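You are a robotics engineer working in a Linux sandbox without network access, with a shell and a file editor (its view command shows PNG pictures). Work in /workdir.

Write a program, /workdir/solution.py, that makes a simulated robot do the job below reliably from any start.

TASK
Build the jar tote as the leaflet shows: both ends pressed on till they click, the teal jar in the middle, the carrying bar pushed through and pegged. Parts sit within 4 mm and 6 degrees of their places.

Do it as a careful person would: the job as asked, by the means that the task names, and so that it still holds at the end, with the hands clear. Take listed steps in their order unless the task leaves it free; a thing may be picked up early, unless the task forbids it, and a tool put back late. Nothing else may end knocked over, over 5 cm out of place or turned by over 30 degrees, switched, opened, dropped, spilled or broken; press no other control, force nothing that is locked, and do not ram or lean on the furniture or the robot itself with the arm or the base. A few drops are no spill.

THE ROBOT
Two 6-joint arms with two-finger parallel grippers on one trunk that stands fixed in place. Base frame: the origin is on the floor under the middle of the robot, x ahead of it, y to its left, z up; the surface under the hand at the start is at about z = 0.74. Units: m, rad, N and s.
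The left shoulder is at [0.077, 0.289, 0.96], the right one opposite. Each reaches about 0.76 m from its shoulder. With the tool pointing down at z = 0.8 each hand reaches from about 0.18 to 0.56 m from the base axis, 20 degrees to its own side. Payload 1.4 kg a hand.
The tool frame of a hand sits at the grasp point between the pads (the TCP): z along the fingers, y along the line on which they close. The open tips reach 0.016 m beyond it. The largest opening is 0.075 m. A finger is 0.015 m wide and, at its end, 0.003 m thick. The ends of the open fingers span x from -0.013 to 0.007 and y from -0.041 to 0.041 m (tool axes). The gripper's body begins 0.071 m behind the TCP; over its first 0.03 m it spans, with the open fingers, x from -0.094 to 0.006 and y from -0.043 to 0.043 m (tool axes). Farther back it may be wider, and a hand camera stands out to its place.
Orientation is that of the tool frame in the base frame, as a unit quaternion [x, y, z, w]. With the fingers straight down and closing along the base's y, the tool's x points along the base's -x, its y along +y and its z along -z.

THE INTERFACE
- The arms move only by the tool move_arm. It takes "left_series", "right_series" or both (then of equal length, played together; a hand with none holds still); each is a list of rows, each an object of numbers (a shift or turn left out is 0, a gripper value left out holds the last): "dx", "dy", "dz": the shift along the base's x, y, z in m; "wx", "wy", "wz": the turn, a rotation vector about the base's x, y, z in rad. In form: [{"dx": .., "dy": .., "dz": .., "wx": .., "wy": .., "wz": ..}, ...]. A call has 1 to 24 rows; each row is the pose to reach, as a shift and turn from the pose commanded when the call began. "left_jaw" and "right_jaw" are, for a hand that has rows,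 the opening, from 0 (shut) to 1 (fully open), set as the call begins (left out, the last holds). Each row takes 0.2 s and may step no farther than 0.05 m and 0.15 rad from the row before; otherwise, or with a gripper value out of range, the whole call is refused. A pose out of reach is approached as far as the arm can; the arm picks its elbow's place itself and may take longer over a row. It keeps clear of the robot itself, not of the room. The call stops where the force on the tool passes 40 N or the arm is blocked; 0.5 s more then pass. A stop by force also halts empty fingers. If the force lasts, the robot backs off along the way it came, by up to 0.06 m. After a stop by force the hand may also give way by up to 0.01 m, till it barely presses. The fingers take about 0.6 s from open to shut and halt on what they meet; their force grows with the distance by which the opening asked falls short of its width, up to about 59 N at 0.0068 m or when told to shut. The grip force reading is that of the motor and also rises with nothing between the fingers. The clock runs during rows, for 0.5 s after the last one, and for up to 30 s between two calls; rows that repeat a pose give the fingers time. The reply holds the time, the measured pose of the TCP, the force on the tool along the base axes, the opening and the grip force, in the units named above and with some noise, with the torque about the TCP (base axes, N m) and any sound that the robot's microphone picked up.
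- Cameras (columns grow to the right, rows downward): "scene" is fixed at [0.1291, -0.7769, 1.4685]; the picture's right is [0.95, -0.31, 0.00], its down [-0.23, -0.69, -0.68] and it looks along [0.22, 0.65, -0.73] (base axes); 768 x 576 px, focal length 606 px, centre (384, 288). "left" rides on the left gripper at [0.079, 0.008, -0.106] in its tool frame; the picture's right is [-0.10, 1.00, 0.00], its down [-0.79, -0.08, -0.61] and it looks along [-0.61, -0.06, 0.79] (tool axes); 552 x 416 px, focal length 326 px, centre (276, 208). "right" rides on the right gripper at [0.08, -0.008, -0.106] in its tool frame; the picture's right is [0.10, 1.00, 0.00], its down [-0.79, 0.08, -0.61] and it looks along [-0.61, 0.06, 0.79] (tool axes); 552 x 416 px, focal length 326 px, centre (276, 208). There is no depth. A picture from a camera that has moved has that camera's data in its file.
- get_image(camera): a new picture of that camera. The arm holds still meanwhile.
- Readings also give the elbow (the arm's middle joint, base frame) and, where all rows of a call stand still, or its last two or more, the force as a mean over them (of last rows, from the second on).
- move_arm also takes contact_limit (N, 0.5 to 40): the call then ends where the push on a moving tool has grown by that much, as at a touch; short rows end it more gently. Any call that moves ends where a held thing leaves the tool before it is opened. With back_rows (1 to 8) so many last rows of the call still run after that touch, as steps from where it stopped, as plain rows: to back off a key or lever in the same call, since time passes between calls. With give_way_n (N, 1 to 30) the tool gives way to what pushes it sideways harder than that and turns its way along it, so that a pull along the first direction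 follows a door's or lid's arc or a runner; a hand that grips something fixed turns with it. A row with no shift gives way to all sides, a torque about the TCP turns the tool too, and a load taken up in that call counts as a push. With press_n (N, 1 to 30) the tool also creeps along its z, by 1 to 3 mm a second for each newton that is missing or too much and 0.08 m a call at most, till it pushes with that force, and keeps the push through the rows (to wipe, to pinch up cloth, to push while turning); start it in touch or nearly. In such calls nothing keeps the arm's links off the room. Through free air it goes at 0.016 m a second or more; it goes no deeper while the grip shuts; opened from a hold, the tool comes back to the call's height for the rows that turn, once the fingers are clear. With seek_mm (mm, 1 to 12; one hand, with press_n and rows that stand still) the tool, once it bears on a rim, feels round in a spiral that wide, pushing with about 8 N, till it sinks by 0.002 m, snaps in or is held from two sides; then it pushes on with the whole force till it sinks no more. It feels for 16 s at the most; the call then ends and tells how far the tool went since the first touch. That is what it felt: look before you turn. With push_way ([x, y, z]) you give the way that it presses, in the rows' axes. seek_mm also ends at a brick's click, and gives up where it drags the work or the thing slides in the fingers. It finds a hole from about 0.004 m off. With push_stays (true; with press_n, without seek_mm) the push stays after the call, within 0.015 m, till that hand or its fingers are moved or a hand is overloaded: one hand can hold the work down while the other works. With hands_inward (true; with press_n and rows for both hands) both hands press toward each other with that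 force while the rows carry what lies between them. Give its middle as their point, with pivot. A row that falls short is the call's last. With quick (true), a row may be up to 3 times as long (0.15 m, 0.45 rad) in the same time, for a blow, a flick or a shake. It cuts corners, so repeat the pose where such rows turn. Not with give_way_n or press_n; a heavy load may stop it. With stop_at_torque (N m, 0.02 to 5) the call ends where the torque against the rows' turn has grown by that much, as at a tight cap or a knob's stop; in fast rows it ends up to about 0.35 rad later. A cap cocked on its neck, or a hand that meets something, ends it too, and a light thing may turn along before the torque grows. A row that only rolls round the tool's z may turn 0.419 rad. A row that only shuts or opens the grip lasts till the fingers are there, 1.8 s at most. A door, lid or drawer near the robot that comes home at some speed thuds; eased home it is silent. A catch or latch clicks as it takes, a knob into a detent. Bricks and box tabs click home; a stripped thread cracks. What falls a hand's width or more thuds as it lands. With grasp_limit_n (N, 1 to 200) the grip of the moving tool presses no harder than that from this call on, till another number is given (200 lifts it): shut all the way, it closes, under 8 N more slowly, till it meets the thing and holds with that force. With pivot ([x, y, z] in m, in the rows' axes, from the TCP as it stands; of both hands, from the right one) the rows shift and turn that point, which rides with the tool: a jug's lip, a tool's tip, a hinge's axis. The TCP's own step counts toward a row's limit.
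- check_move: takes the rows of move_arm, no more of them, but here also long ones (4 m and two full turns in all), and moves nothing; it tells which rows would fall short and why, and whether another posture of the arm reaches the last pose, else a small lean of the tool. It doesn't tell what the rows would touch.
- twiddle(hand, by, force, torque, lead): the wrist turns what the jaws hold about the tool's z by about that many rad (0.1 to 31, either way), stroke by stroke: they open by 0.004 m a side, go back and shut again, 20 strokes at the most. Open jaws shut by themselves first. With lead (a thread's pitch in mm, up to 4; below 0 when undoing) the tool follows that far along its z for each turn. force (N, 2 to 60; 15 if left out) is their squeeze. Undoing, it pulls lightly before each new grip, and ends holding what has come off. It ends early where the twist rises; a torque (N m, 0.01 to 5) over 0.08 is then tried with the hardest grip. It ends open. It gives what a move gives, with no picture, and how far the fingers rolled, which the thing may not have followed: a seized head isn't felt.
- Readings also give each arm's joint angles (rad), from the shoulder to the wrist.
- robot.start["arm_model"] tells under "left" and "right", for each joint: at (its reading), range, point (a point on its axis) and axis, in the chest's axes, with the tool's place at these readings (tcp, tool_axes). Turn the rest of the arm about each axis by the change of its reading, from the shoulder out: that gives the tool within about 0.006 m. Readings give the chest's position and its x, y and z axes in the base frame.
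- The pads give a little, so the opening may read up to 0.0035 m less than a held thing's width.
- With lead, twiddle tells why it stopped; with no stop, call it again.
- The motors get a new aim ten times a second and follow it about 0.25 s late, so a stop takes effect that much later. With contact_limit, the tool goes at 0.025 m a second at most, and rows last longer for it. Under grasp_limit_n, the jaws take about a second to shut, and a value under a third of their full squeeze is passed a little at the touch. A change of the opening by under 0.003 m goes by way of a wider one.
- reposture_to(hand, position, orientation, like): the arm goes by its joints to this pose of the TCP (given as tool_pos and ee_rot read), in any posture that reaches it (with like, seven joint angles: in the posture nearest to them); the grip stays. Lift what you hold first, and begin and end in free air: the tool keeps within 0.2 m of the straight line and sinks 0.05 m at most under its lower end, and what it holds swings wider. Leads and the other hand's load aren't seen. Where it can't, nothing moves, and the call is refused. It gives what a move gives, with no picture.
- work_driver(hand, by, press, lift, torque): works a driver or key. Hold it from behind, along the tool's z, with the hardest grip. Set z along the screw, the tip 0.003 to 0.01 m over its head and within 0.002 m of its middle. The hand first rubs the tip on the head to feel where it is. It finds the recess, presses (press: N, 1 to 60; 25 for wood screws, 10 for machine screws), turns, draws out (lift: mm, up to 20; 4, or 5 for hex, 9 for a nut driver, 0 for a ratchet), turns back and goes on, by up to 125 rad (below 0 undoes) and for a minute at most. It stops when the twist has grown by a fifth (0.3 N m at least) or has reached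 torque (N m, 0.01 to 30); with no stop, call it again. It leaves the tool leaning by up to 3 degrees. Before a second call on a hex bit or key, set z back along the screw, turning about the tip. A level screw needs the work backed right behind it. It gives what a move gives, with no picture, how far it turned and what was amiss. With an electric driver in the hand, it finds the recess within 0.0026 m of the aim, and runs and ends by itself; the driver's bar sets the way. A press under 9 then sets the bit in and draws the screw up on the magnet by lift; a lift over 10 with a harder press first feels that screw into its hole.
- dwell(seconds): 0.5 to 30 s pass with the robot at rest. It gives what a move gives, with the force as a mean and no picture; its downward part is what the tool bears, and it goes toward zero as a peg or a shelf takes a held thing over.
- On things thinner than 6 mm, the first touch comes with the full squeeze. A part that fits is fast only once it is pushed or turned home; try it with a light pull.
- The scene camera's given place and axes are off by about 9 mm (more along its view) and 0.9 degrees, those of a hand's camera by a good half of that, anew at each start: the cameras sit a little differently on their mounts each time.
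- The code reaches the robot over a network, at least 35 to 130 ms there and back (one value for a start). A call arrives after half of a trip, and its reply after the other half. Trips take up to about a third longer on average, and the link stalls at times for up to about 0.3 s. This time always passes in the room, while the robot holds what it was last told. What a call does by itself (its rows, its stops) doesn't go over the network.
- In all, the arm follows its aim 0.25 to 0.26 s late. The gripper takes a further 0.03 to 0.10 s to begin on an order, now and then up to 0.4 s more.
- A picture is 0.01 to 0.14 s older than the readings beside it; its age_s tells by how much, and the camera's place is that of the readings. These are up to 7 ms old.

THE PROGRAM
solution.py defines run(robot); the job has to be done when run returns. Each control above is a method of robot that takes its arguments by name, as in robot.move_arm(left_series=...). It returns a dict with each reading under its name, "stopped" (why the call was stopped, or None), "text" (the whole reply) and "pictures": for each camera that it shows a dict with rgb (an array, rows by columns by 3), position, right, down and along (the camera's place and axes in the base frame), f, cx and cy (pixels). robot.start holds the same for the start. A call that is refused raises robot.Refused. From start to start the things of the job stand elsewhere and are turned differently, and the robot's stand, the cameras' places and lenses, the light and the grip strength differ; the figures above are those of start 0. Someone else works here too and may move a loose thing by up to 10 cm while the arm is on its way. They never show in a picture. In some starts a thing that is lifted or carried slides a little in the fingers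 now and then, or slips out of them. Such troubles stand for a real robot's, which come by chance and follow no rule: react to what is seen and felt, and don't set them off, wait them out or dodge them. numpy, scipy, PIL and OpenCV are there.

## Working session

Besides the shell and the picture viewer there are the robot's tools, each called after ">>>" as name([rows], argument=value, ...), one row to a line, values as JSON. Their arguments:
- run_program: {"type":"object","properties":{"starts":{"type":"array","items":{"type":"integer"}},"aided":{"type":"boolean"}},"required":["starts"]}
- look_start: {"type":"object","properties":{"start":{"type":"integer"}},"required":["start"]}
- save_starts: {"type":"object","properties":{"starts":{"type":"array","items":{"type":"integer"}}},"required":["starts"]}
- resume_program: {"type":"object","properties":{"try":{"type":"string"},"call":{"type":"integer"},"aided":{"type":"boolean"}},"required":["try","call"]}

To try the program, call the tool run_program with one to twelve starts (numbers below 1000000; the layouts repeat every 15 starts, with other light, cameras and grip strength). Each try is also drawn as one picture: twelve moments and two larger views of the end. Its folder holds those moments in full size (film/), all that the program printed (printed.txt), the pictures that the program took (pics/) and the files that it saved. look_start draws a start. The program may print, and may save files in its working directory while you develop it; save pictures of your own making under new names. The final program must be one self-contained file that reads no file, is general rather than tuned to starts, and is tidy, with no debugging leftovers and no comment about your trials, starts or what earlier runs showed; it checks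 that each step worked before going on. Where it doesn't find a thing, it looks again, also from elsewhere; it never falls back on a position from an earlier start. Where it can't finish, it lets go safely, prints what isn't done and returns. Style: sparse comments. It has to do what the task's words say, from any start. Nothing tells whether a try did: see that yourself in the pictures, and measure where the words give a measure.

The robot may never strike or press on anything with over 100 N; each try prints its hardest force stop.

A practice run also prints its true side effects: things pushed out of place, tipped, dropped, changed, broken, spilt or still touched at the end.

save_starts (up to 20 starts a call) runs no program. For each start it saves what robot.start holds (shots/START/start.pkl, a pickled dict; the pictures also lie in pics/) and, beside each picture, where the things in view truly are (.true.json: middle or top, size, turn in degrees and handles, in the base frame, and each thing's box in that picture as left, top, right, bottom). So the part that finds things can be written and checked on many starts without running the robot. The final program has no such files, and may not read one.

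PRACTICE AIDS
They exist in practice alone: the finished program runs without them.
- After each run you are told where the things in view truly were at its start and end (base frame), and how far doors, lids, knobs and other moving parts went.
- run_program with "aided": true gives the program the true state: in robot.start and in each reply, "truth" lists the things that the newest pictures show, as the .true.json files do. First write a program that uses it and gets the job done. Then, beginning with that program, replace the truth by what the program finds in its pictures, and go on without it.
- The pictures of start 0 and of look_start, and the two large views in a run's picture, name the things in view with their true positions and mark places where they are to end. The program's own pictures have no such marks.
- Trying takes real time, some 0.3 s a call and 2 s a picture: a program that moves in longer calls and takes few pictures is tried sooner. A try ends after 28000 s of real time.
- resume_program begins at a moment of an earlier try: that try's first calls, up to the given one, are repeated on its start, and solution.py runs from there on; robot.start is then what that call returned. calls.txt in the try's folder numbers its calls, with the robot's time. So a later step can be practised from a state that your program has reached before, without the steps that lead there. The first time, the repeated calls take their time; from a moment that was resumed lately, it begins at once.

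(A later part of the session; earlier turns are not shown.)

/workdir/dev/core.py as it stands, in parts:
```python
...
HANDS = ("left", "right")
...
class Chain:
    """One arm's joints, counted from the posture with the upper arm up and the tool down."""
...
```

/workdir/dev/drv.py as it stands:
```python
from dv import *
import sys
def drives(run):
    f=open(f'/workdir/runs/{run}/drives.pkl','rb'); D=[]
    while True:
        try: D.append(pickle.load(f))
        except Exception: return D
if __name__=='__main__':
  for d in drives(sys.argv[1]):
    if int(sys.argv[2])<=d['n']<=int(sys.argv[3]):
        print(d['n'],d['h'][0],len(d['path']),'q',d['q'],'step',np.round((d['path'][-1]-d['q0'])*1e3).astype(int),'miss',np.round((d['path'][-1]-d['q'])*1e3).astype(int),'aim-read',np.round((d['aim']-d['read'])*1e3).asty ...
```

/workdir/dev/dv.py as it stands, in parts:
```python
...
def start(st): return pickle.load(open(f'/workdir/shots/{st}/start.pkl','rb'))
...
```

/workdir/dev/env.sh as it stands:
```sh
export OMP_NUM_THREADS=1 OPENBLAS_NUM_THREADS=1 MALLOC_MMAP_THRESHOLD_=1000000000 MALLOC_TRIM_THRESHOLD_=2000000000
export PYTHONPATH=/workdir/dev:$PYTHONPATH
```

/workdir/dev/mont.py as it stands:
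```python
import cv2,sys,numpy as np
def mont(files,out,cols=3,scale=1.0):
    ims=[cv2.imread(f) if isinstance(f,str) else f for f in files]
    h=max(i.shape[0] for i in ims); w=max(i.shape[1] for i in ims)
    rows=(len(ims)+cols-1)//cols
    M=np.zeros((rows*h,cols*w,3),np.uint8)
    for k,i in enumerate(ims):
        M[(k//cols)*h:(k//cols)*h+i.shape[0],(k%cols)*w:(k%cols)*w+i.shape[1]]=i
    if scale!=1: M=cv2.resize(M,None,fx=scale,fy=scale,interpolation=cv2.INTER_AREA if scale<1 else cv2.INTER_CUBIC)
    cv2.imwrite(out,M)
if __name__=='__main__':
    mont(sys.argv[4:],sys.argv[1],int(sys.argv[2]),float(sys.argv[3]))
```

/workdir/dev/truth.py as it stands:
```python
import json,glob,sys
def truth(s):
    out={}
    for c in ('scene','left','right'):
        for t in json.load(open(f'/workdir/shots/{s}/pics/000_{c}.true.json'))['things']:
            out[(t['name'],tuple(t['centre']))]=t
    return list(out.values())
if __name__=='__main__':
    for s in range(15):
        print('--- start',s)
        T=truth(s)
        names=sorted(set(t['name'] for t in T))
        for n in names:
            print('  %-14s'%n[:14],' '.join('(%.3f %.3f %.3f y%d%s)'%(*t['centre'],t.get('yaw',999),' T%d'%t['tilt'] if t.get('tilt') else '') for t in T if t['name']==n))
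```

>>> run_program(starts=[1,2,4,6,7,9,10,12], aided=true)

```text
start 1: the program ran to its end; ended at 847 s after 447 calls; force stops 0; side effects: none; picture: runs/024_start1/film.png
truly, at the start (base frame, m): tote floor middle [0.439, -0.076, 0.751], turned -82.0 degrees; turned peg middle [0.328, -0.275, 0.766], turned 73.0 degrees; turned peg middle [0.282, -0.466, 0.766], turned -100.0 degrees; side slat middle [0.576, -0.059, 0.754], turned -89.0 degrees; side slat middle [0.62, -0.039, 0.754], turned -92.0 degrees; side slat middle [0.294, 0.154, 0.754], turned 87.0 degrees; side slat middle [0.353, 0.271, 0.754], turned 94.0 degrees; painted jar middle [0.592, -0.336, 0.77], turned 25.0 degrees; painted jar middle [0.329, -0.33, 0.77], turned 2.0 degrees; painted jar middle [0.484, -0.337, 0.77], turned 36.0 degrees; carrying bar middle [0.463, -0.24, 0.748], turned 1.0 degrees; tote end middle [0.517, 0.255, 0.833], turned -53.0 degrees; tote end middle [0.559, 0.199, 0.833], turned -53.0 degrees; peg block middle [0.345, -0.405, 0.754], turned -90.0 degrees; small pink t-shirt middle [0.422, -0.606, 0.766]; slotted stand middle [0.538, 0.227, 0.758], turned -53.0 degrees
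truly, at the end (base frame, m): tote floor middle [0.439, -0.075, 0.751], turned -82.0 degrees; turned peg middle [0.423, 0.054, 0.91], turned 78.0 degrees; turned peg middle [0.457, -0.207, 0.91], turned -44.0 degrees; side slat middle [0.481, -0.069, 0.78], turned -82.0 degrees; side slat middle [0.482, -0.069, 0.808], turned -82.0 degrees; side slat middle [0.396, -0.08, 0.78], turned 98.0 degrees; side slat middle [0.397, -0.08, 0.808], turned -82.0 degrees; painted jar middle [0.448, -0.142, 0.782], turned 13.0 degrees; painted jar middle [0.439, -0.074, 0.782], turned 14.0 degrees; painted jar middle [0.43, -0.006, 0.782], turned 164.0 degrees; carrying bar middle [0.44, -0.077, 0.897], turned -82.0 degrees; tote end middle [0.455, -0.189, 0.838], turned -82.0 degrees; tote end middle [0.424, 0.039, 0.838], turned -82.0 degrees; peg block middle [0.345, -0.405, 0.754], turned -90.0 degrees; small pink t-shirt middle [0.422, -0.606, 0.766]; slotted stand middle [0.537, 0.228, 0.758], turned -53.0 degrees
149 TROUBLE out of the left arm's reach
149 TROUBLE out of the left arm's reach
149 TROUBLE out of the left arm's reach
447 UNDONE [] troubles 3 MB 159

start 2: the program ran to its end; ended at 847 s after 439 calls; force stops 0; side effects: none; picture: runs/024_start2/film.png
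truly, at the start (base frame, m): tote floor middle [0.411, -0.065, 0.751], turned -98.0 degrees; turned peg middle [0.264, -0.322, 0.766], turned 137.0 degrees; turned peg middle [0.299, -0.486, 0.766], turned 41.0 degrees; side slat middle [0.526, -0.049, 0.754], turned -81.0 degrees; side slat middle [0.597, -0.046, 0.754], turned -86.0 degrees; side slat middle [0.279, 0.177, 0.754], turned -92.0 degrees; side slat middle [0.421, 0.22, 0.754], turned -83.0 degrees; painted jar middle [0.506, -0.341, 0.77], turned 32.0 degrees; painted jar middle [0.321, -0.298, 0.77], turned 6.0 degrees; painted jar middle [0.421, -0.304, 0.77], turned -2.0 degrees; carrying bar middle [0.464, -0.24, 0.748], turned 0.0 degrees; tote end middle [0.53, 0.246, 0.833], turned -72.0 degrees; tote end middle [0.552, 0.179, 0.833], turned -72.0 degrees; peg block middle [0.345, -0.405, 0.754], turned -90.0 degrees; slotted stand middle [0.541, 0.213, 0.758], turned -72.0 degrees; small pink t-shirt middle [0.422, -0.606, 0.766]
truly, at the end (base frame, m): tote floor middle [0.41, -0.065, 0.751], turned -98.0 degrees; turned peg middle [0.429, 0.063, 0.91], turned 142.0 degrees; turned peg middle [0.392, -0.198, 0.91], turned 108.0 degrees; side slat middle [0.368, -0.059, 0.808], turned -98.0 degrees; side slat middle [0.453, -0.071, 0.808], turned -98.0 degrees; side slat middle [0.453, -0.071, 0.78], turned -98.0 degrees; side slat middle [0.368, -0.059, 0.78], turned -98.0 degrees; painted jar middle [0.4, -0.134, 0.782], turned 52.0 degrees; carrying bar middle [0.41, -0.068, 0.897], turned -98.0 degrees; tote end middle [0.426, 0.049, 0.838], turned -98.0 degrees; tote end middle [0.395, -0.179, 0.838], turned -98.0 degrees; peg block middle [0.345, -0.405, 0.754], turned -90.0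 degrees; small pink t-shirt middle [0.422, -0.606, 0.766]; slotted stand middle [0.541, 0.213, 0.758], turned -72.0 degrees
439 UNDONE [] troubles 0 MB 154

start 4: the program crashed; ended at 491 s after 233 calls; force stops 0; side effects: none; picture: runs/024_start4/film.png
truly, at the start (base frame, m): tote floor middle [0.384, 0.016, 0.751], turned -128.0 degrees; turned peg middle [0.266, -0.309, 0.766], turned 137.0 degrees; turned peg middle [0.273, -0.195, 0.766], turned 57.0 degrees; side slat middle [0.551, 0.039, 0.754], turned -83.0 degrees; side slat middle [0.596, 0.052, 0.754], turned -90.0 degrees; side slat middle [0.301, 0.316, 0.754], turned -82.0 degrees; side slat middle [0.417, 0.303, 0.754], turned -93.0 degrees; painted jar middle [0.51, -0.255, 0.77], turned -29.0 degrees; painted jar middle [0.327, -0.214, 0.77], turned -10.0 degrees; painted jar middle [0.406, -0.233, 0.77], turned -2.0 degrees; carrying bar middle [0.45, -0.146, 0.748], turned -1.0 degrees; tote end middle [0.521, 0.389, 0.833], turned -92.0 degrees; tote end middle [0.519, 0.319, 0.833], turned -92.0 degrees; peg block middle [0.345, -0.305, 0.754], turned -90.0 degrees; slotted stand middle [0.52, 0.354, 0.758], turned -92.0 degrees
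truly, at the end (base frame, m): tote floor middle [0.348, -0.049, 0.751], turned -131.0 degrees; turned peg middle [0.266, -0.309, 0.766], turned 137.0 degrees; turned peg middle [0.273, -0.195, 0.766], turned 57.0 degrees; side slat middle [0.551, 0.039, 0.754], turned -83.0 degrees; side slat middle [0.315, -0.02, 0.808], turned -131.0 degrees; side slat middle [0.316, -0.02, 0.78], turned 49.0 degrees; side slat middle [0.381, -0.077, 0.78], turned 49.0 degrees; painted jar middle [0.51, -0.255, 0.77], turned -29.0 degrees; painted jar middle [0.329, -0.225, 0.77], turned -7.0 degrees; painted jar middle [0.406, -0.233, 0.77], turned -2.0 degrees; carrying bar middle [0.449, -0.171, 0.748], turned 10.0 degrees; tote end middle [0.423, 0.038, 0.838], turned -131.0 degrees; tote end middle [0.273, -0.136, 0.838], turned -131.0 degrees; slotted stand middle [0.52, 0.354, 0.758], turned -92.0 degrees; leaflet middle [0.744, 0.058, 0.873], turned -89.0 degrees; peg block middle [0.345, -0.305, 0.754], turned -90.0 degrees
          ~~~~~~^^^^^^^^^^^^^^^^^^^^^^
  File "/workdir/dev/core.py", line 986, in drive
    self.send([gap(origin, T) for T in self.chain.tool(chunk)], jaw)
    ~~~~~~~~~^^^^^^^^^^^^^^^^^^^^^^^^^^^^^^^^^^^^^^^^^^^^^^^^^^^^^^^
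  File "/workdir/dev/core.py", line 958, in send
    self.reply = self.robot.move_arm(**options)
                 ~~~~~~~~~~~~~~~~~~~^^^^^^^^^^^
  File "/workdir/dev/harness.py", line 13, in call
    r=getattr(s.r,name)(**a); s.n+=1; s.last=r; s.t=r.get('time',s.t)
           ~~~~~~~~~~~~^^
Refused: row 10 steps farther than a row can; nothing moved

Traceback (most recent call last):
  File "solution.py", line 18, in run
    try: J.withdraw(arm)
         ~~~~~~~~~~^^^^^
  File "/workdir/dev/core.py", line 2243, in withdraw
    self.world.park(arm)
    ~~~~~~~~~~~~~~~^^^^^
  File "/workdir/dev/core.py", line 1331, in park
    self.go(arm, arm.rest)
    ~~~~~~~^^^^^^^^^^^^^^^
  File "/workdir/dev/harness.py", line 56, in go
    return _go(w,arm,goal,jaw)
  File "/workdir/dev/core.py", line 1325, in go
    arm.drive(np.concatenate(legs), jaw=jaw)
    ~~~~~~~~~^^^^^^^^^^^^^^^^^^^^^^^^^^^^^^^
  File "/workdir/dev/harness.py", line 44, in drive
    r0=a.read.copy(); aim0=a.aim.copy(); q0=a.joints().copy(); tr=a.trail.copy(); ok=_drive(a,path,push,free,jaw)
                                                                                     ~~~~~~^^^^^^^^^^^^^^^^^^^^^^
  File "/workdir/dev/core.py", line 986, in drive
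    self.send([gap(origin, T) for T in self.chain.tool(chunk)], jaw)
    ~~~~~~~~~^^^^^^^^^^^^^^^^^^^^^^^^^^^^^^^^^^^^^^^^^^^^^^^^^^^^^^^
  File "/workdir/dev/core.py", line 958, in send
    self.reply = self.robot.move_arm(**options)
                 ~~~~~~~~~~~~~~~~~~~^^^^^^^^^^^
  File "/workdir/dev/harness.py", line 13, in call
    r=getattr(s.r,name)(**a); s.n+=1; s.last=r; s.t=r.get('time',s.t)
Refused: row 17 steps farther than a row can; nothing moved

start 6: the program ran to its end; ended at 961 s after 498 calls; force stops 0; side effects: none; picture: runs/024_start6/film.png
truly, at the start (base frame, m): tote floor middle [0.411, -0.039, 0.751], turned -88.0 degrees; turned peg middle [0.303, -0.434, 0.772], turned -88.0 degrees; turned peg middle [0.276, -0.116, 0.766], turned -175.0 degrees; side slat middle [0.515, -0.064, 0.754], turned -88.0 degrees; side slat middle [0.585, -0.037, 0.754], turned -94.0 degrees; side slat middle [0.292, 0.061, 0.754], turned -82.0 degrees; side slat middle [0.431, 0.275, 0.754], turned 103.0 degrees; painted jar middle [0.524, -0.344, 0.77], turned 28.0 degrees; painted jar middle [0.297, -0.328, 0.77], turned 0.0 degrees; painted jar middle [0.388, -0.311, 0.77], turned 3.0 degrees; carrying bar middle [0.436, -0.241, 0.748], turned 1.0 degrees; tote end middle [0.579, 0.259, 0.833], turned -102.0 degrees; tote end middle [0.564, 0.19, 0.833], turned -102.0 degrees; peg block middle [0.321, -0.41, 0.754], turned -103.0 degrees; slotted stand middle [0.572, 0.225, 0.758], turned -102.0 degrees
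truly, at the end (base frame, m): tote floor middle [0.41, -0.039, 0.751], turned -88.0 degrees; turned peg middle [0.415, -0.17, 0.91], turned 107.0 degrees; turned peg middle [0.407, 0.094, 0.91], turned -141.0 degrees; side slat middle [0.453, -0.038, 0.78], turned -88.0 degrees; side slat middle [0.453, -0.038, 0.808], turned -88.0 degrees; side slat middle [0.367, -0.04, 0.78], turned -88.0 degrees; side slat middle [0.367, -0.041, 0.808], turned -88.0 degrees; painted jar middle [0.407, 0.029, 0.782], turned -156.0 degrees; painted jar middle [0.411, -0.039, 0.782], turned -87.0 degrees; carrying bar middle [0.411, -0.038, 0.897], turned -88.0 degrees; tote end middle [0.407, 0.076, 0.838], turned -88.0 degrees; tote end middle [0.414, -0.154, 0.838], turned -88.0 degrees; peg block middle [0.321, -0.41, 0.754], turned -103.0 degrees; small pink t-shirt middle [0.422, -0.606, 0.766]; slotted stand middle [0.572, 0.225, 0.758], turned -102.0 degrees
498 UNDONE [] troubles 0 MB 163

start 7: the program ran to its end; ended at 859 s after 437 calls; force stops 0; side effects: none; picture: runs/024_start7/film.png
truly, at the start (base frame, m): tote floor middle [0.368, 0.015, 0.751], turned -88.0 degrees; turned peg middle [0.39, -0.306, 0.766], turned 72.0 degrees; turned peg middle [0.213, -0.256, 0.766], turned 147.0 degrees; side slat middle [0.591, -0.016, 0.754], turned -82.0 degrees; side slat middle [0.527, 0.064, 0.754], turned -83.0 degrees; side slat middle [0.246, 0.156, 0.754], turned -94.0 degrees; side slat middle [0.305, 0.392, 0.754], turned 98.0 degrees; painted jar middle [0.535, -0.219, 0.77], turned 97.0 degrees; painted jar middle [0.28, -0.214, 0.77], turned -10.0 degrees; painted jar middle [0.444, -0.239, 0.77], turned -130.0 degrees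; carrying bar middle [0.398, -0.147, 0.748], turned 0.0 degrees; tote end middle [0.427, 0.333, 0.833], turned -79.0 degrees; tote end middle [0.441, 0.264, 0.833], turned -79.0 degrees; slotted stand middle [0.434, 0.299, 0.758], turned -79.0 degrees; peg block middle [0.295, -0.305, 0.754], turned -90.0 degrees
truly, at the end (base frame, m): tote floor middle [0.368, 0.015, 0.751], turned -88.0 degrees; turned peg middle [0.372, -0.116, 0.91], turned 90.0 degrees; turned peg middle [0.365, 0.148, 0.91], turned 159.0 degrees; side slat middle [0.411, 0.017, 0.808], turned -88.0 degrees; side slat middle [0.325, 0.014, 0.808], turned -88.0 degrees; side slat middle [0.325, 0.014, 0.78], turned -88.0 degrees; painted jar middle [0.367, 0.015, 0.782], turned -65.0 degrees; painted jar middle [0.371, -0.052, 0.782], turned 46.0 degrees; carrying bar middle [0.369, 0.016, 0.897], turned -88.0 degrees; tote end middle [0.364, 0.13, 0.838], turned 92.0 degrees; tote end middle [0.372, -0.1, 0.838], turned -88.0 degrees; small pink t-shirt middle [0.374, -0.502, 0.762]; slotted stand middle [0.434, 0.299, 0.758], turned -79.0 degrees; peg block middle [0.295, -0.305, 0.754], turned -90.0 degrees
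437 UNDONE [] troubles 0 MB 155

start 9: the program ran to its end; ended at 1147 s after 608 calls; force stops 0; side effects: none; picture: runs/024_start9/film.png
truly, at the start (base frame, m): tote floor middle [0.425, -0.077, 0.751], turned -125.0 degrees; turned peg middle [0.326, -0.49, 0.766], turned 66.0 degrees; turned peg middle [0.485, -0.491, 0.766], turned -12.0 degrees; side slat middle [0.514, 0.097, 0.754], turned 3.0 degrees; side slat middle [0.595, -0.083, 0.754], turned -80.0 degrees; side slat middle [0.404, 0.278, 0.754], turned 83.0 degrees; side slat middle [0.324, 0.222, 0.754], turned -94.0 degrees; painted jar middle [0.562, -0.339, 0.77], turned 12.0 degrees; painted jar middle [0.333, -0.335, 0.77], turned 10.0 degrees; painted jar middle [0.453, -0.31, 0.77], turned 18.0 degrees; carrying bar middle [0.454, -0.244, 0.748], turned -1.0 degrees; tote end middle [0.535, 0.275, 0.833], turned -69.0 degrees; tote end middle [0.56, 0.209, 0.833], turned -69.0 degrees; peg block middle [0.345, -0.405, 0.754], turned -90.0 degrees; small pink t-shirt middle [0.422, -0.606, 0.766]; slotted stand middle [0.547, 0.242, 0.758], turned -69.0 degrees
truly, at the end (base frame, m): tote floor middle [0.425, -0.077, 0.751], turned -125.0 degrees; turned peg middle [0.501, 0.031, 0.91], turned -131.0 degrees; turned peg middle [0.348, -0.184, 0.91], turned 170.0 degrees; side slat middle [0.461, -0.101, 0.808], turned 55.0 degrees; side slat middle [0.46, -0.102, 0.78], turned -125.0 degrees; side slat middle [0.39, -0.051, 0.808], turned -125.0 degrees; painted jar middle [0.386, -0.133, 0.782], turned -39.0 degrees; painted jar middle [0.425, -0.076, 0.782], turned -29.0 degrees; painted jar middle [0.465, -0.022, 0.782], turned 101.0 degrees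; carrying bar middle [0.425, -0.076, 0.897], turned 55.0 degrees; tote end middle [0.359, -0.171, 0.838], turned -125.0 degrees; tote end middle [0.491, 0.017, 0.838], turned -125.0 degrees; peg block middle [0.345, -0.405, 0.754], turned -90.0 degrees; small pink t-shirt middle [0.422, -0.606, 0.766]; slotted stand middle [0.547, 0.243, 0.758], turned -69.0 degrees
128 TROUBLE the slat does not sit well
333 TROUBLE no way for the right arm
350 TROUBLE the fingers missed the bar
352 TROUBLE the left arm was stopped: stopped in row 17 (left hand): the arm was blocked (forearm on s
608 UNDONE [] troubles 4 MB 153

start 10: the program ran to its end; ended at 934 s after 464 calls; force stops 0; side effects: none; picture: runs/024_start10/film.png
truly, at the start (base frame, m): tote floor middle [0.422, -0.079, 0.751], turned -91.0 degrees; turned peg middle [0.296, -0.146, 0.766], turned 76.0 degrees; turned peg middle [0.299, -0.476, 0.766], turned -126.0 degrees; side slat middle [0.552, -0.05, 0.754], turned 93.0 degrees; side slat middle [0.616, -0.087, 0.754], turned -95.0 degrees; side slat middle [0.287, 0.134, 0.754], turned -93.0 degrees; side slat middle [0.354, 0.225, 0.754], turned -87.0 degrees; painted jar middle [0.57, -0.322, 0.77], turned 25.0 degrees; painted jar middle [0.34, -0.313, 0.77], turned 63.0 degrees; painted jar middle [0.452, -0.367, 0.77], turned -31.0 degrees; carrying bar middle [0.505, -0.246, 0.748], turned 1.0 degrees; tote end middle [0.524, 0.238, 0.833], turned -62.0 degrees; tote end middle [0.557, 0.176, 0.833], turned -62.0 degrees; slotted stand middle [0.54, 0.207, 0.758], turned -62.0 degrees; peg block middle [0.345, -0.405, 0.754], turned -90.0 degrees
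truly, at the end (base frame, m): tote floor middle [0.421, -0.078, 0.751], turned -91.0 degrees; turned peg middle [0.42, -0.212, 0.91], turned 89.0 degrees; turned peg middle [0.423, 0.052, 0.91], turned -46.0 degrees; side slat middle [0.378, -0.077, 0.808], turned 89.0 degrees; side slat middle [0.463, -0.079, 0.808], turned -91.0 degrees; side slat middle [0.464, -0.079, 0.78], turned -91.0 degrees; side slat middle [0.378, -0.078, 0.78], turned -91.0 degrees; painted jar middle [0.421, -0.011, 0.782], turned -169.0 degrees; painted jar middle [0.421, -0.079, 0.782], turned 79.0 degrees; painted jar middle [0.418, -0.146, 0.782], turned 168.0 degrees; carrying bar middle [0.421, -0.081, 0.897], turned -91.0 degrees; tote end middle [0.419, -0.193, 0.838], turned -91.0 degrees; tote end middle [0.422, 0.037, 0.838], turned -91.0 degrees; peg block middle [0.345, -0.405, 0.754], turned -90.0 degrees; small pink t-shirt middle [0.422, -0.606, 0.766]; slotted stand middle [0.539, 0.208, 0.758], turned -62.0 degrees
279 TROUBLE the jar has shifted
464 UNDONE [] troubles 1 MB 153

start 12: the program ran to its end; ended at 1345 s after 498 calls; force stops 1, the hardest at 41 N; side effects: tt jar1 is still touched; picture: runs/024_start12/film.png
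truly, at the start (base frame, m): tote floor middle [0.319, 0.024, 0.751], turned -113.0 degrees; turned peg middle [0.283, -0.411, 0.766], turned 26.0 degrees; turned peg middle [0.278, -0.313, 0.766], turned -93.0 degrees; side slat middle [0.476, 0.023, 0.754], turned -79.0 degrees; side slat middle [0.586, 0.013, 0.754], turned -89.0 degrees; side slat middle [0.27, 0.322, 0.754], turned 87.0 degrees; side slat middle [0.456, 0.37, 0.754], turned -180.0 degrees; painted jar middle [0.49, -0.283, 0.77], turned -35.0 degrees; painted jar middle [0.283, -0.261, 0.77], turned -168.0 degrees; painted jar middle [0.374, -0.267, 0.77], turned -22.0 degrees; carrying bar middle [0.376, -0.147, 0.748], turned -2.0 degrees; tote end middle [0.411, 0.289, 0.833], turned -88.0 degrees; tote end middle [0.414, 0.219, 0.833], turned -88.0 degrees; slotted stand middle [0.413, 0.254, 0.758], turned -88.0 degrees; peg block middle [0.295, -0.355, 0.754], turned -90.0 degrees; leaflet middle [0.711, -0.024, 0.873], turned -89.0 degrees
truly, at the end (base frame, m): tote floor middle [0.343, 0.081, 0.751], turned -130.0 degrees; turned peg middle [0.283, -0.411, 0.766], turned 26.0 degrees; turned peg middle [0.309, -0.306, 0.747], turned -76.0 degrees; side slat middle [0.376, 0.055, 0.78], turned -130.0 degrees; side slat middle [0.31, 0.109, 0.808], turned -130.0 degrees; side slat middle [0.309, 0.109, 0.78], turned -130.0 degrees; side slat middle [0.375, 0.054, 0.808], turned 50.0 degrees; painted jar middle [0.387, 0.135, 0.782], turned 86.0 degrees; painted jar middle [0.588, -0.009, 0.775], turned 128.0 degrees; painted jar middle [0.374, -0.267, 0.77], turned -22.0 degrees; carrying bar middle [0.377, -0.161, 0.748], turned 3.0 degrees; tote end middle [0.416, 0.17,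 0.838], turned -130.0 degrees; tote end middle [0.269, -0.007, 0.838], turned -130.0 degrees; leaflet middle [0.716, -0.023, 0.873], turned -91.0 degrees; slotted stand middle [0.413, 0.28, 0.758], turned -93.0 degrees; peg block middle [0.295, -0.355, 0.754], turned -90.0 degrees
295 TROUBLE the fingers missed the teal jar
299 TROUBLE the teal jar has shifted
331 TROUBLE the right arm was stopped: stopped in row 4 (right hand): the force on the tool passed its
464 TROUBLE the right arm was stopped: stopped in row 20 (right hand): the arm was blocked (forearm on
467 TROUBLE the right arm was stopped: stopped in row 20 (right hand): the arm was blocked; the comman
488 CRASH Traceback (most recent call last):
  File "solution.py", line 11, in run
    if J.advance(): break
       ~~~~~~~~~^^
  File "/workdir/dev/core.py", line 2224, in advance
    self.fill(steps[0])
    ~~~~~~~~~^^^^^^^^^^
  File "/workdir/dev/core.py", line 2182, in fill
    return self.fitter.set_down(arm)
           ~~~~~~~~~~~~~~~~~~~~^^^^^
  File "/workdir/dev/core.py", line 1880, in set_down
    world.go(arm, arm.solve(shifted(tools[best], ABOVE * EZ)))
    ~~~~~~~~^^^^^^^^^^^^^^^^^^^^^^^^^^^^^^^^^^^^^^^^^^^^^^^^^^
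  File "/workdir/dev/harness.py", line 56, in go
    return _go(w,arm,goal,jaw)
  File "/workdir/dev/core.py", line 1325, in go
    arm.drive(np.concatenate(legs), jaw=jaw)
    ~~~~~~~~~^^^^^^^^^^^^^^^^^^^^^^^^^^^^^^^
  File "/workdir/dev/harness.py", line 44, in drive
    r0=a.read.copy(); aim0=a.aim.copy(); q0=a.joints().copy(); tr=a.trail.copy(); ok=_drive(a,path,push,free,jaw)
                                                                                     ~~~~~~^^^^^^^^^^^^^^^^^^^^^^
  File "/workdir/dev/core.py", line 986, in drive
    self.send([gap(origin, T) for T in self.chain.tool(chunk)], jaw)
    ~~~~~~~~~^^^^^^^^^^^^^^^^^^^^^^^^^^^^^^^^^^^^^^^^^^^^^^^^^^^^^^^
  File "/workdir/dev/core.py", line 958, in send
    self.reply = self.robot.move_arm(**options)
                 ~~~~~~~~~~~~~~~~~~~^^^^^^^^^^^
  File "/workdir/dev/harness.py", line 13, in call
    r=getattr(s.r,name)(**a); s.n+=1; s.last=r; s.t=r.get('time',s.t)
           ~~~~~~~~~~~~^^
Refused: row 17 steps farther than a row can; nothing moved

489 TROUBLE the left arm was stopped: stopped in row 11 (left hand): the arm was blocked (forearm on s
497 TROUBLE the right arm was stopped: stopped in row 15 (right hand): the arm was blocked; the comman
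497 UNDONE ['teal jar', 'jar', "bar's first end", 'peg', 'peg'] troubles 5 MB 166
```

```bash
cd /workdir; grep -v -E "look |  (near|seen|high|in|hover|view) " runs/024_start4/live.txt | awk -F'[[ ]' '$2>=85' | cut -c1-170 | head -90
```

```text
[86 t154 c19] left [-0.1 -0.  -0.1  0.   0.   0. ] 0 True
[86 t154 c19] == checkpoint 3
[86 t154 c23] plan lower slat 0.4902 left [-45.   0.  14.] [ 0.17  0.   -0.98] tip 0
[91 t173 c23] confirm [-0.1  2.7  0.6 -0.4 -0.   0.2]
[93 t175 c23] confirm [-0.4  0.1  0.1 -0.1  0.1  0. ]
[95 t179 c23] at grasp [ 0.1  0.  -0.2 -0.1  0.1 -0.2]
[96 t181 c23] width 0.0111
[98 t184 c24] hold [-0.1  0.1 -0.1 -0.2  0.8 -0.2]
[98 t184 c24] == checkpoint 4
[116 t224 c27]    wide slat 0.86 168 -> 0.95 168 [0.4 1.9 1.5 0.  0.2 0. ]
[117 t224 c28] watch 17 [0.59 0.61 0.67 0.68]
[121 t239 c32]    wide slat 0.80 60 -> 0.98 62 [-1.4 -2.3  0.7  0.9 -1.  -1. ]
[135 t260 c34] left [-0.8 -0.1 -0.   0.2 -0.   0.1] 0 True
[135 t260 c34] == checkpoint 5
[135 t260 c35] plan lower slat 0.4981 left [-45.   0.  14.] [ 0.17  0.   -0.98] tip 0
[141 t277 c36] confirm [ 0.  -0.3  1.2 -0.   0.1 -0.1]
[143 t280 c36] confirm [ 0.4 -0.3 -0.1  0.2  0.1  0. ]
[146 t284 c36] at grasp [ 0.3  0.1  0.8 -0.1  0.1 -0.2]
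[147 t286 c36] width 0.0111
[149 t289 c36] hold [ 0.2 -0.2  1.2  0.   0.5  0. ]
[149 t289 c36] == checkpoint 6
[171 t332 c42] left [ 0.1  0.1  0.  -0.4  0.  -0.1] 0 True
[171 t332 c42] == checkpoint 7
[171 t332 c44] plan upper slat 2.848 left [-45.   0.  14.] [ 0.17  0.   -0.98] tip 15
[176 t348 c44] confirm [ 0.6 -0.4  1.   0.   0.1  0. ]
[178 t351 c45] confirm [ 0.7 -0.2  0.7 -0.1  0.2 -0.1]
[179 t353 c45] at grasp [ 1.  -0.4 -0.8  0.   0.   0. ]
[180 t355 c45] width 0.0111
[182 t358 c45] hold [ 0.4 -0.   1.5 -0.1  0.1  0.2]
[182 t358 c45] == checkpoint 8
[200 t390 c49] left [-0.2 -0.3 -0.  -0.4  0.   0.1] 0 True
[200 t390 c49] == checkpoint 9
[200 t390 c50] plan upper slat 2.921 right [-60.   0.  14.] [ 0.17  0.   -0.98] tip -15
[206 t406 c50] confirm [-0.  -1.4 -0.8 -0.1  0.1 -0. ]
[211 t420 c50] confirm [ 1.6  0.   0.4 -0.   0.2  0. ]
[226 t475 c51] TROUBLE out of the right arm's reach
[226 t475 c51] == checkpoint 10
[226 t475 c51] plan upper slat 3.333 right [-60.   0.  14.] [ 0.17  0.   -0.98] tip -15
[230 t485 c51]    wide floor 0.28 860 -> 0.73 711 [-19.   -0.7  -9.7  -0.9  -1.2   2.2]
[230 t485 c51] TROUBLE the slat is not where it was
[230 t485 c51] == checkpoint 11
[230 t485 c51] lost slat [0.55 0.03 0.75]
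[231 t490 c52] CRASH Traceback (most recent call last):
Refused: row 10 steps farther than a row can; nothing moved
```

View /workdir/runs/024_start4/film.png

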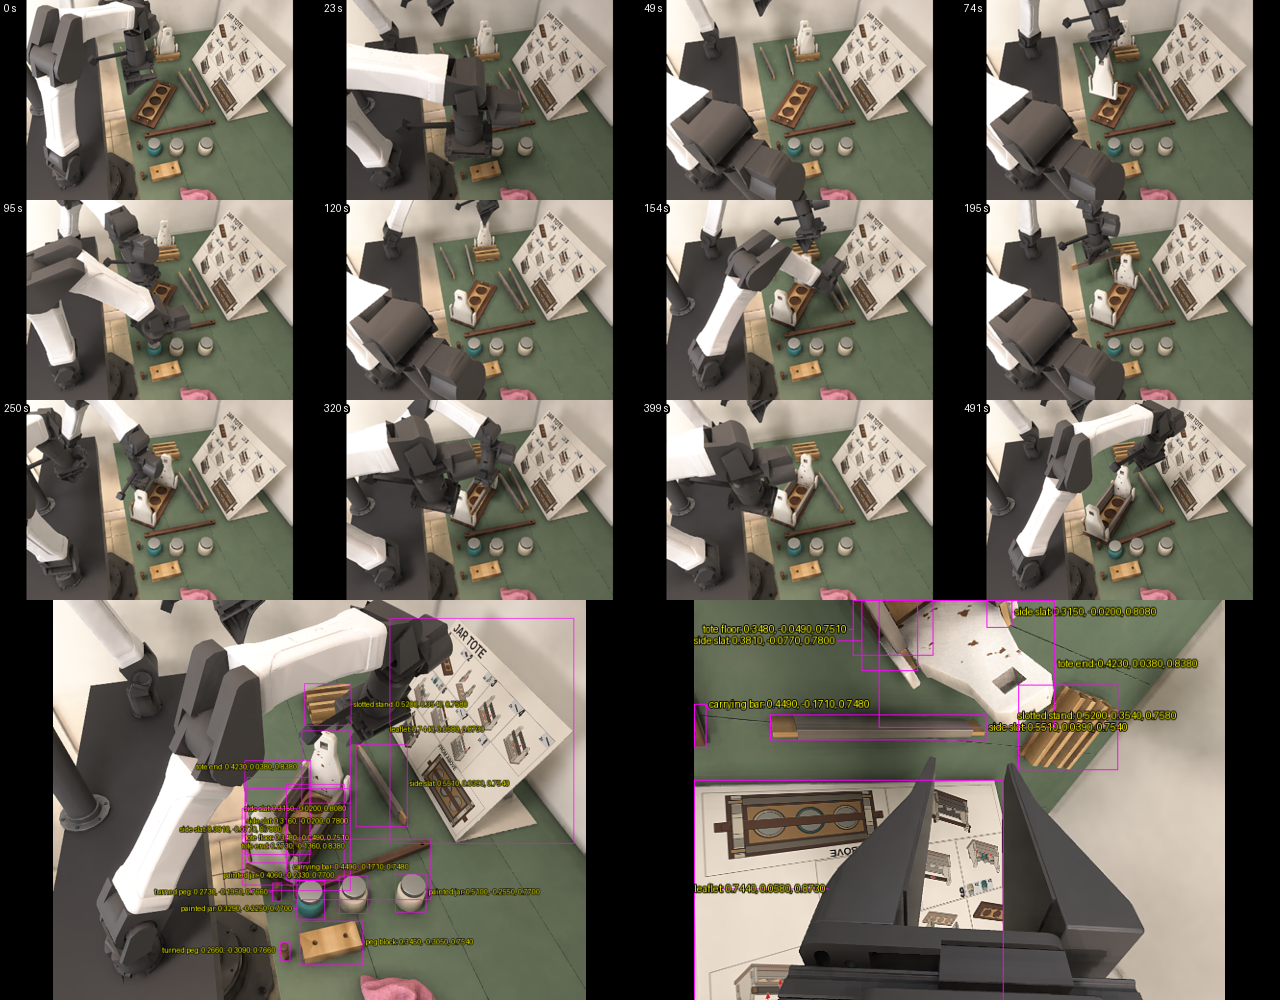

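```bash
cd /workdir/dev; . ./env.sh; python drv.py 024_start4 200 233 | cut -c1-260; echo; python drv.py 024_start1 140 152 | cut -c1-200; python - <<'E'
from dv import *
s=start(4)
for h in HANDS:
    c=Chain(s,h); print(c.low,c.high)
E
grep -v -E "look " ../runs/024_start1/live.txt | awk -F'[[ ]' '$2>=140 && $2<=165' | cut -c1-170
```

```text
202 l 33 q [-0.   -0.34  0.44 -0.49  0.    0.  ] step [ 640 -886  367   97  194 1604] miss [  3  -7   7 -13   0  -2] aim-read [  9 -12   8   0   4   4] tr [[2, 1, -7, 3, 0, 1], [4, 2, 2, 5, 5, 4]] [1.5, -1.8, 0.6]
205 r 28 q [ 0.32  0.54 -0.56 -0.01  0.62 -0.16] step [  512  1443 -1002  -679  -326  1631] miss [ 244  511  -98 -679 -569 1286] aim-read [ -392   714   -14 -1174 -1148  1739] tr [[-703, 168, 94, -457, -538, 412], [67, 22, 5, 32, 36, 41]] [-3.5, -0.9, -2.2]
210 r 46 q [ 0.38  0.65 -0.6  -0.01  0.6  -0.18] step [ 240  553  -37 -779 -566 1292] miss [ 183  437    9 -787 -549 1311] aim-read [ -339   857    76 -1573 -1371  2315] tr [[-601, 380, 54, -741, -778, 942], [80, 27, 8, 38, 40, 61]] [-4.6, -1.4, -1.2]
217 r 87 q [ 0.45  0.76 -0.65 -0.02  0.54 -0.25] step [ 186  515  -48 -805 -549 1311] miss [ 112  406   10 -801 -486 1377] aim-read [ -328  1010    82 -1923 -1542  2938] tr [[-526, 563, 58, -1073, -1010, 1488], [85, 29, 9, 42, 42, 73]] [1.0, 0.6, 0.6]
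221 r 46 q [ 0.31  0.56  0.05 -0.28  0.52 -0.31] step [ 112  406   10 -801 -486 1377] miss [ 258  610 -689 -544 -467 1438] aim-read [ -308  1385  -613 -2012 -1730  3584] tr [[-479, 733, 62, -1412, -1217, 2066], [87, 30, 9, 45, 43, 80]] [4.2, 2.7, 1.9]
226 r 53 q [ 0.54  0.89 -0.5  -0.07  0.47 -0.45] step [ 258  610 -689 -544 -467 1438] miss [  25  277 -148 -747 -420 1575] aim-read [ -332  1311  -368 -2449 -1879  4332] tr [[-370, 989, -223, -1646, -1416, 2672], [74, 31, -1, 46, 44, 84]] [4.2, 2.2, -0.2]
229 r 28 q [ 0.55  0.97 -0.84 -0.03  0.51 -0.36] step [  21  160 -160 -619 -419 1579] miss [  15   81  189 -661 -457 1493] aim-read [ -281  1232  -100 -2680 -2100  4743] tr [[-370, 1106, -285, -1965, -1596, 3337], [74, 32, -2, 46, 43, 87]] [-4.2, -2.8, -1.4]

141 l 27 q [-0.16  0.32  0.6  -0.9  -0.01  1.79] step [-153  673  149 -385    0 1792] miss [-1  6 -5  8  3  1] aim-read [-4 11  0 -2  2  4] tr [[2, -4, -3, -3, -2, 0], [5, 2, 3, 6, 4, 3]] [-1.1, 0.2, 
143 l 8 q [-0.16  0.41  0.64 -1.04 -0.    1.8 ] step [  -2   97   45 -140   -5    7] miss [ 3  2  0  7 -1 -2] aim-read [ 0 10  3  1 -8  2] tr [[1, -2, -5, 0, -2, 0], [5, 2, 3, 6, 4, 3]] [0.1, -0.4, 1.
145 l 8 q [-0.16  0.49  0.65 -1.12 -0.    1.8 ] step [  5  79  23 -95  -3  -3] miss [-3  3  4 -6 -3 -1] aim-read [  5  12   6  -9 -10  -3] tr [[2, -1, -4, 2, -3, 0], [5, 2, 3, 5, 4, 3]] [0.2, -1.7, 1.
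146 l 2 q [-0.16  0.49  0.66 -1.13 -0.01  1.8 ] step [-3  3  4 -6 -3 -1] miss [-4 -1  0  5  1  2] aim-read [-7  9  3  0 -7 -1] tr [[2, 0, -3, 1, -4, 0], [5, 2, 3, 5, 4, 3]] [0.5, 0.2, 1.9]
148 l 11 q [-0.16  0.37  0.61 -0.95 -0.01  1.79] step [   1 -133  -46  178    0   -1] miss [ -1  -8   9 -10   1   3] aim-read [  5 -18  -1  -2  -3   0] tr [[1, 0, -3, 2, -4, 0], [5, 2, 3, 5, 4, 3]] [-
152 l 44 q [-0.89  0.53  0.36 -0.89 -0.03 -0.65] step [ -731   167  -248    58   -22 -2451] miss [ 1  3 -7  5  4 -6] aim-read [-3 15 -2  0  4 -8] tr [[1, 0, -3, 2, -4, 0], [5, 2, 3, 5, 4, 3]] [0.3, 0.
[-3.02 -1.54 -1.54 -3.11 -1.54 -2.06] [ 2.58  2.06  1.48 -0.03  1.54  2.06]
[-2.58 -1.54 -1.54 -3.11 -1.54 -2.06] [ 3.02  2.06  1.48 -0.03  1.54  2.06]
[142 t266 c35] confirm [ 2.2 -0.8  0.3  0.3  0.5 -0.3]
[144 t268 c35] confirm [-0.1 -0.6  0.3  0.2  0.1 -0. ]
[146 t271 c35] at grasp [ 1.2  0.9 -0.1 -0.1 -0.2  0.1]
[147 t273 c35] width 0.0111
[149 t276 c35] hold [ 0.5 -0.1  1.3 -0.2  0.6  0. ]
[149 t276 c35] == checkpoint 8
[149 t276 c35] TROUBLE out of the left arm's reach
[149 t276 c35] == checkpoint 9
[149 t276 c36] TROUBLE out of the left arm's reach
[149 t276 c36] == checkpoint 10
[149 t276 c36] TROUBLE out of the left arm's reach
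[149 t276 c36] == checkpoint 11
[156 t294 c37] == checkpoint 12
[156 t294 c38] plan upper slat 1.355 right [-45.   0.  14.] [ 0.  0. -1.] tip 0
[161 t310 c39] confirm [ 1.7  0.1  0.7 -0.2 -1.   0.1]
[163 t312 c39] confirm [-0.7 -0.2  0.3  0.4  0.1  0.2]
```

```bash
cd /workdir/dev; . ./env.sh; grep -v -E "  (near|seen|high|in|hover|view) " ../runs/024_start12/live.txt | awk -F'[[ ]' '$2>=280 && $2<=335' | cut -c1-200;  python drv.py 024_start12 283 331 | cut -c1-200
```

```text
[280 t564 c78] look right flo+*0.72/0.4/417 jar+*0.86/0.4/145
[281 t564 c78] look left flo+*0.92/0.8/513 bar+0.88/0.5/19 jar+*0.92/0.3/27
[281 t564 c78] left [ 0.3  0.2 -0.1 -0.   0.   0. ] 0 True
[281 t564 c78] == checkpoint 13
[281 t564 c79] plan teal jar 0.02778 right [ 0.  0. 56.] [ 0.17  0.   -0.98] tip 0
[286 t578 c79]    wide bar 0.16 154 -> 0.91 164 [-12.4   4.4   3.6   0.4   4.4  -3.7]
[286 t578 c79] look right bar+0.91/0.7/164 tea+*0.94/0.9/73 jar+0.98/0.8/129 blo+1.00/0.9/106
[286 t578 c79] confirm [-0.5 -0.4 -0.   0.  -0.1  0. ]
[288 t583 c80] look right bar+0.90/0.7/152 tea+*0.92/0.9/193 jar+0.92/0.7/120 peg+0.81/0.6/89 blo+0.99/0.8/155
[288 t583 c80] confirm [-0.4 -0.  -0.2 -0.1  0.1 -0.2]
[292 t594 c80] at grasp [ 8.3 -7.4 -5.8  1.7 -1.4 -0.7]
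[293 t596 c80] width 0
[295 t600 c80] TROUBLE the fingers missed the teal jar
[295 t600 c80] == checkpoint 14
[295 t600 c81] plan teal jar 0.4142 right [ 0.  0. 56.] [ 0.34  0.   -0.94] tip 0
[299 t608 c81]    wide teal jar 0.12 156 -> 0.94 163 [  7.2 -13.8 -21.3   0.1  -1.6   1.1]
[299 t608 c81] look right bar+0.92/0.8/161 tea+*0.94/0.9/163 jar+0.99/0.9/74 peg+0.84/0.7/69 blo+0.96/0.9/99
[299 t608 c81] confirm [24.7  5.3 -8.2  0.6  0.2  2. ]
[299 t608 c81] TROUBLE the teal jar has shifted
[299 t608 c81] == checkpoint 15
[299 t608 c82] plan teal jar 0.1647 right [ 0.  0. 56.] [ 0.17  0.   -0.98] tip 0
[303 t618 c82] look right bar+0.90/0.7/92 tea+*0.93/0.9/151 jar+1.03/0.9/44 peg+0.90/0.7/60 blo+1.03/1.0/117
[303 t618 c82] confirm [ 0.2 -0.8 -0.2  0.1 -0.  -0.1]
[305 t621 c82] look right bar+0.87/0.6/40 tea+*0.95/0.9/172 jar+1.00/0.7/19 peg+0.87/0.7/66 blo+1.02/1.0/155
[305 t621 c82] confirm [-0.   0.6 -0.2 -0.1 -0.1 -0.1]
[309 t631 c82] at grasp [ 3.4 -0.1  3.4 -1.9 -0.3  0.4]
[310 t632 c82] width 0.0415
[312 t636 c83] look right bar+0.90/0.8/95 tea+*1.03/0.9/150 jar+0.99/0.9/61 peg-0.19/0.2/62 blo+1.04/1.0/105
[312 t636 c83] hold [-3.2  1.4  3.8 -1.4 -1.5  0.3]
[312 t636 c83] == checkpoint 16
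[315 t644 c84] look right flo+*0.85/0.7/638 tea+*0.97/0.8/149
[318 t653 c85]    wide teal jar 0.07 138 -> 0.78 176 [  1.4 -13.4 -24.6  31.1   2.6   1.4]
[318 t653 c85] look right flo-*0.04/0.1/689 tea+*0.78/0.8/176
[318 t653 c85] watch 21 [0.4  0.47 0.47 0.49]
[321 t660 c85]    wide floor 0.17 437 -> 0.88 454 [39.3 13.6 -0.9  0.3 -0.5  0.5]
[321 t660 c85] look left flo+*0.88/0.7/454 tea+*1.03/0.9/28
[331 t700 c85]    >> stopped in row 4 (right hand): the force on the tool passed its limit at 41 N (the readings are from after the stop); the commanded pose is now the measured one {'stops so far': '
[331 t700 c85] TROUBLE the right arm was stopped: stopped in row 4 (right hand): the force on the tool passed its limit at 41 N (the readings are from after the stop); the commanded pose is now the me
[331 t700 c85] == checkpoint 17
[332 t705 c86]    >>  {'stops so far': '1, the hardest at 41 N'} 
[333 t709 c86]    >>  {'stops so far': '1, the hardest at 41 N'} 
[334 t710 c86]    >>  {'stops so far': '1, the hardest at 41 N'} 
[335 t710 c86] look right flo+*0.80/0.6/326 tea+*0.81/0.9/164
283 l 19 q [ 0.18  0.11 -0.02 -0.03 -0.42 -0.28] step [-107 -878  165    5  947 -366] miss [-180 -458  474 -471  425  281] aim-read [-468 -260  176 -271  659 -460] tr [[-268, 212, -333, 173, 207, -707
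285 r 28 q [-0.05  0.22  0.59 -0.99  0.09 -0.01] step [-663 -442  349  614 -266 -445] miss [ 210 -256  173   96 -120 -159] aim-read [ 266 -207  146 -201 -122 -248] tr [[63, 55, -37, -306, 5, -79], [5,
287 r 11 q [ 0.01  0.2   0.77 -1.16  0.07 -0.06] step [ 209 -172  253  -69 -120 -158] miss [ 155 -146   77  102  -98 -108] aim-read [ 305 -196  118 -178 -152 -265] tr [[150, -39, 29, -270, -45, -147],
289 r 12 q [ 0.05  0.22  0.84 -1.26  0.05 -0.09] step [ 152  -55  103  -13  -96 -102] miss [109 -79  37  83 -72 -71] aim-read [ 315 -178  104 -161 -161 -265] tr [[203, -86, 54, -237, -79, -185], [3, 7
290 r 7 q [ 0.07  0.2   0.86 -1.26  0.03 -0.1 ] step [109 -79  37  83 -72 -71] miss [ 86 -58  16  79 -56 -56] aim-read [ 326 -180   94 -129 -166 -272] tr [[235, -108, 64, -213, -100, -206], [5, 8, 10,
291 r 6 q [ 0.09  0.18  0.87 -1.24  0.02 -0.11] step [ 86 -58  16  79 -56 -56] miss [ 73 -39   7  62 -45 -46] aim-read [ 336 -176   89 -123 -170 -276] tr [[257, -123, 68, -193, -115, -221], [6, 8, 10,
292 r 6 q [ 0.11  0.16  0.88 -1.23  0.01 -0.13] step [ 73 -39   7  62 -45 -46] miss [ 52 -21  -8  57 -33 -34] aim-read [ 334 -168   76 -111 -169 -276] tr [[275, -133, 70, -177, -126, -233], [6, 8, 10,
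295 r 9 q [ 0.12  0.06  0.86 -1.1   0.01 -0.14] step [  50 -110  -38  169  -29  -33] miss [ 43  -7 -11  41 -32 -24] aim-read [ 337 -158   43 -112 -176 -275] tr [[288, -138, 68, -164, -134, -241], [7, 
297 l 11 q [ 0.23 -0.13  0.16 -0.22 -0.43 -0.23] step [-180 -458  474 -471  425  281] miss [-226 -218  289 -275  433  233] aim-read [-592 -222  198 -325  858 -324] tr [[-344, 20, -134, -26, 388, -589]
298 r 12 q [ 0.14 -0.18  0.94 -1.05  0.04  0.37] step [   1 -260   74   60  130  516] miss [-24 -27 -15   5  96   8] aim-read [ 281 -178   66 -139  -35 -229] tr [[298, -140, 65, -154, -142, -247], [7,
301 l 11 q [ 0.23 -0.34  0.33 -0.4  -0.42 -0.14] step [-226 -218  289 -275  433  233] miss [-233   -8  119  -99  417  144] aim-read [-694 -106  151 -265 1027 -311] tr [[-438, -70, -14, -142, 569, -492
302 r 8 q [ 0.25 -0.13  0.9  -0.91 -0.05  0.51] step [ 25  40 -92 193  56 201] miss [-77  -8 -47  56 148  59] aim-read [ 221 -143   -1  -86   49 -175] tr [[291, -147, 61, -153, -113, -245], [7, 8, 10,
304 r 8 q [ 0.22 -0.02  0.97 -1.08 -0.02  0.54] step [ -79   80   39 -118  147   62] miss [-48 -33 -28  51 118  32] aim-read [ 216 -171   35  -97   63 -185] tr [[271, -149, 48, -138, -73, -229], [7, 8
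306 r 10 q [ 0.23  0.08  0.98 -1.18 -0.01  0.55] step [-37  60   8 -79 119  22] miss [-46 -31  -1  24 104  18] aim-read [ 203 -177   55 -109   81 -191] tr [[257, -158, 41, -124, -43, -220], [8, 7, 11,
307 r 7 q [ 0.21  0.04  0.96 -1.15  0.04  0.55] step [-46 -31  -1  24 104  18] miss [-34   4  16 -15  62  19] aim-read [ 202 -173   42 -125   64 -185] tr [[246, -165, 41, -119, -18, -216], [10, 6, 11,
308 r 6 q [ 0.21  0.07  0.98 -1.17  0.04  0.55] step [-34   4  16 -15  62  19] miss [-26 -24  -4   9  61  13] aim-read [ 201 -178   55 -121   79 -186] tr [[238, -165, 45, -122, -4, -212], [10, 6, 11, 
309 r 6 q [ 0.2   0.05  0.96 -1.14  0.06  0.56] step [-26 -24  -4   9  61  13] miss [-23  -2  19 -17  35  10] aim-read [ 199 -182   48 -129   67 -186] tr [[232, -170, 44, -120, 10, -209], [11, 6, 11, 
311 r 13 q [ 0.21 -0.1   0.88 -0.92  0.03  0.55] step [   0 -130  -98  227    0    0] miss [ -6  18 -24   5  31  14] aim-read [ 210 -163    9 -112   52 -184] tr [[227, -170, 48, -124, 18, -207], [11, 
314 r 30 q [ 1.18  0.13  0.37 -0.7  -0.07  1.32] step [ 667  575 -902  451  122 1071] miss [-304  340 -391  230  224  298] aim-read [ -68  184 -360  115  264  103] tr [[227, -170, 48, -124, 18, -207],
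317 r 16 q [ 1.04  0.33  0.34 -0.84  0.07  1.46] step [-306  403 -247   19  227  299] miss [-168  220 -219  164   84  159] aim-read [ -63  197 -340  139  211   79] tr [[110, -42, -101, -36, 103, -94],
320 l 27 q [-0.49  0.29  0.15 -0.3  -0.25 -0.77] step [ -678   187   689  -704  -407 -1570] miss [  49 -442  867 -810 -574 -948] aim-read [ -501  -482   943 -1017   102 -1423] tr [[-526, -73, 30, -178
325 r 71 q [ 0.61  0.57  0.01 -0.43  0.78  1.81] step [-473  501 -568  468  598  487] miss [ -44  262 -245   57 -110  137] aim-read [  -2  321 -447   91   48  115] tr [[50, 35, -179, 23, 134, -36], [7
327 r 24 q [ 0.59  0.61 -0.07 -0.37  0.75  1.85] step [ -44  255 -253   72 -110  137] miss [ -25  210 -177   14  -78  106] aim-read [   0  375 -477   71  -16  139] tr [[32, 139, -278, 46, 89, 19], [7,
329 r 27 q [ 0.58  0.65 -0.1  -0.35  0.77  1.86] step [ -25  217 -169   -2  -78  106] miss [ -11  183 -140  -19  -92   95] aim-read [   5  419 -500   43  -59  163] tr [[24, 209, -337, 50, 62, 54], [8,
```

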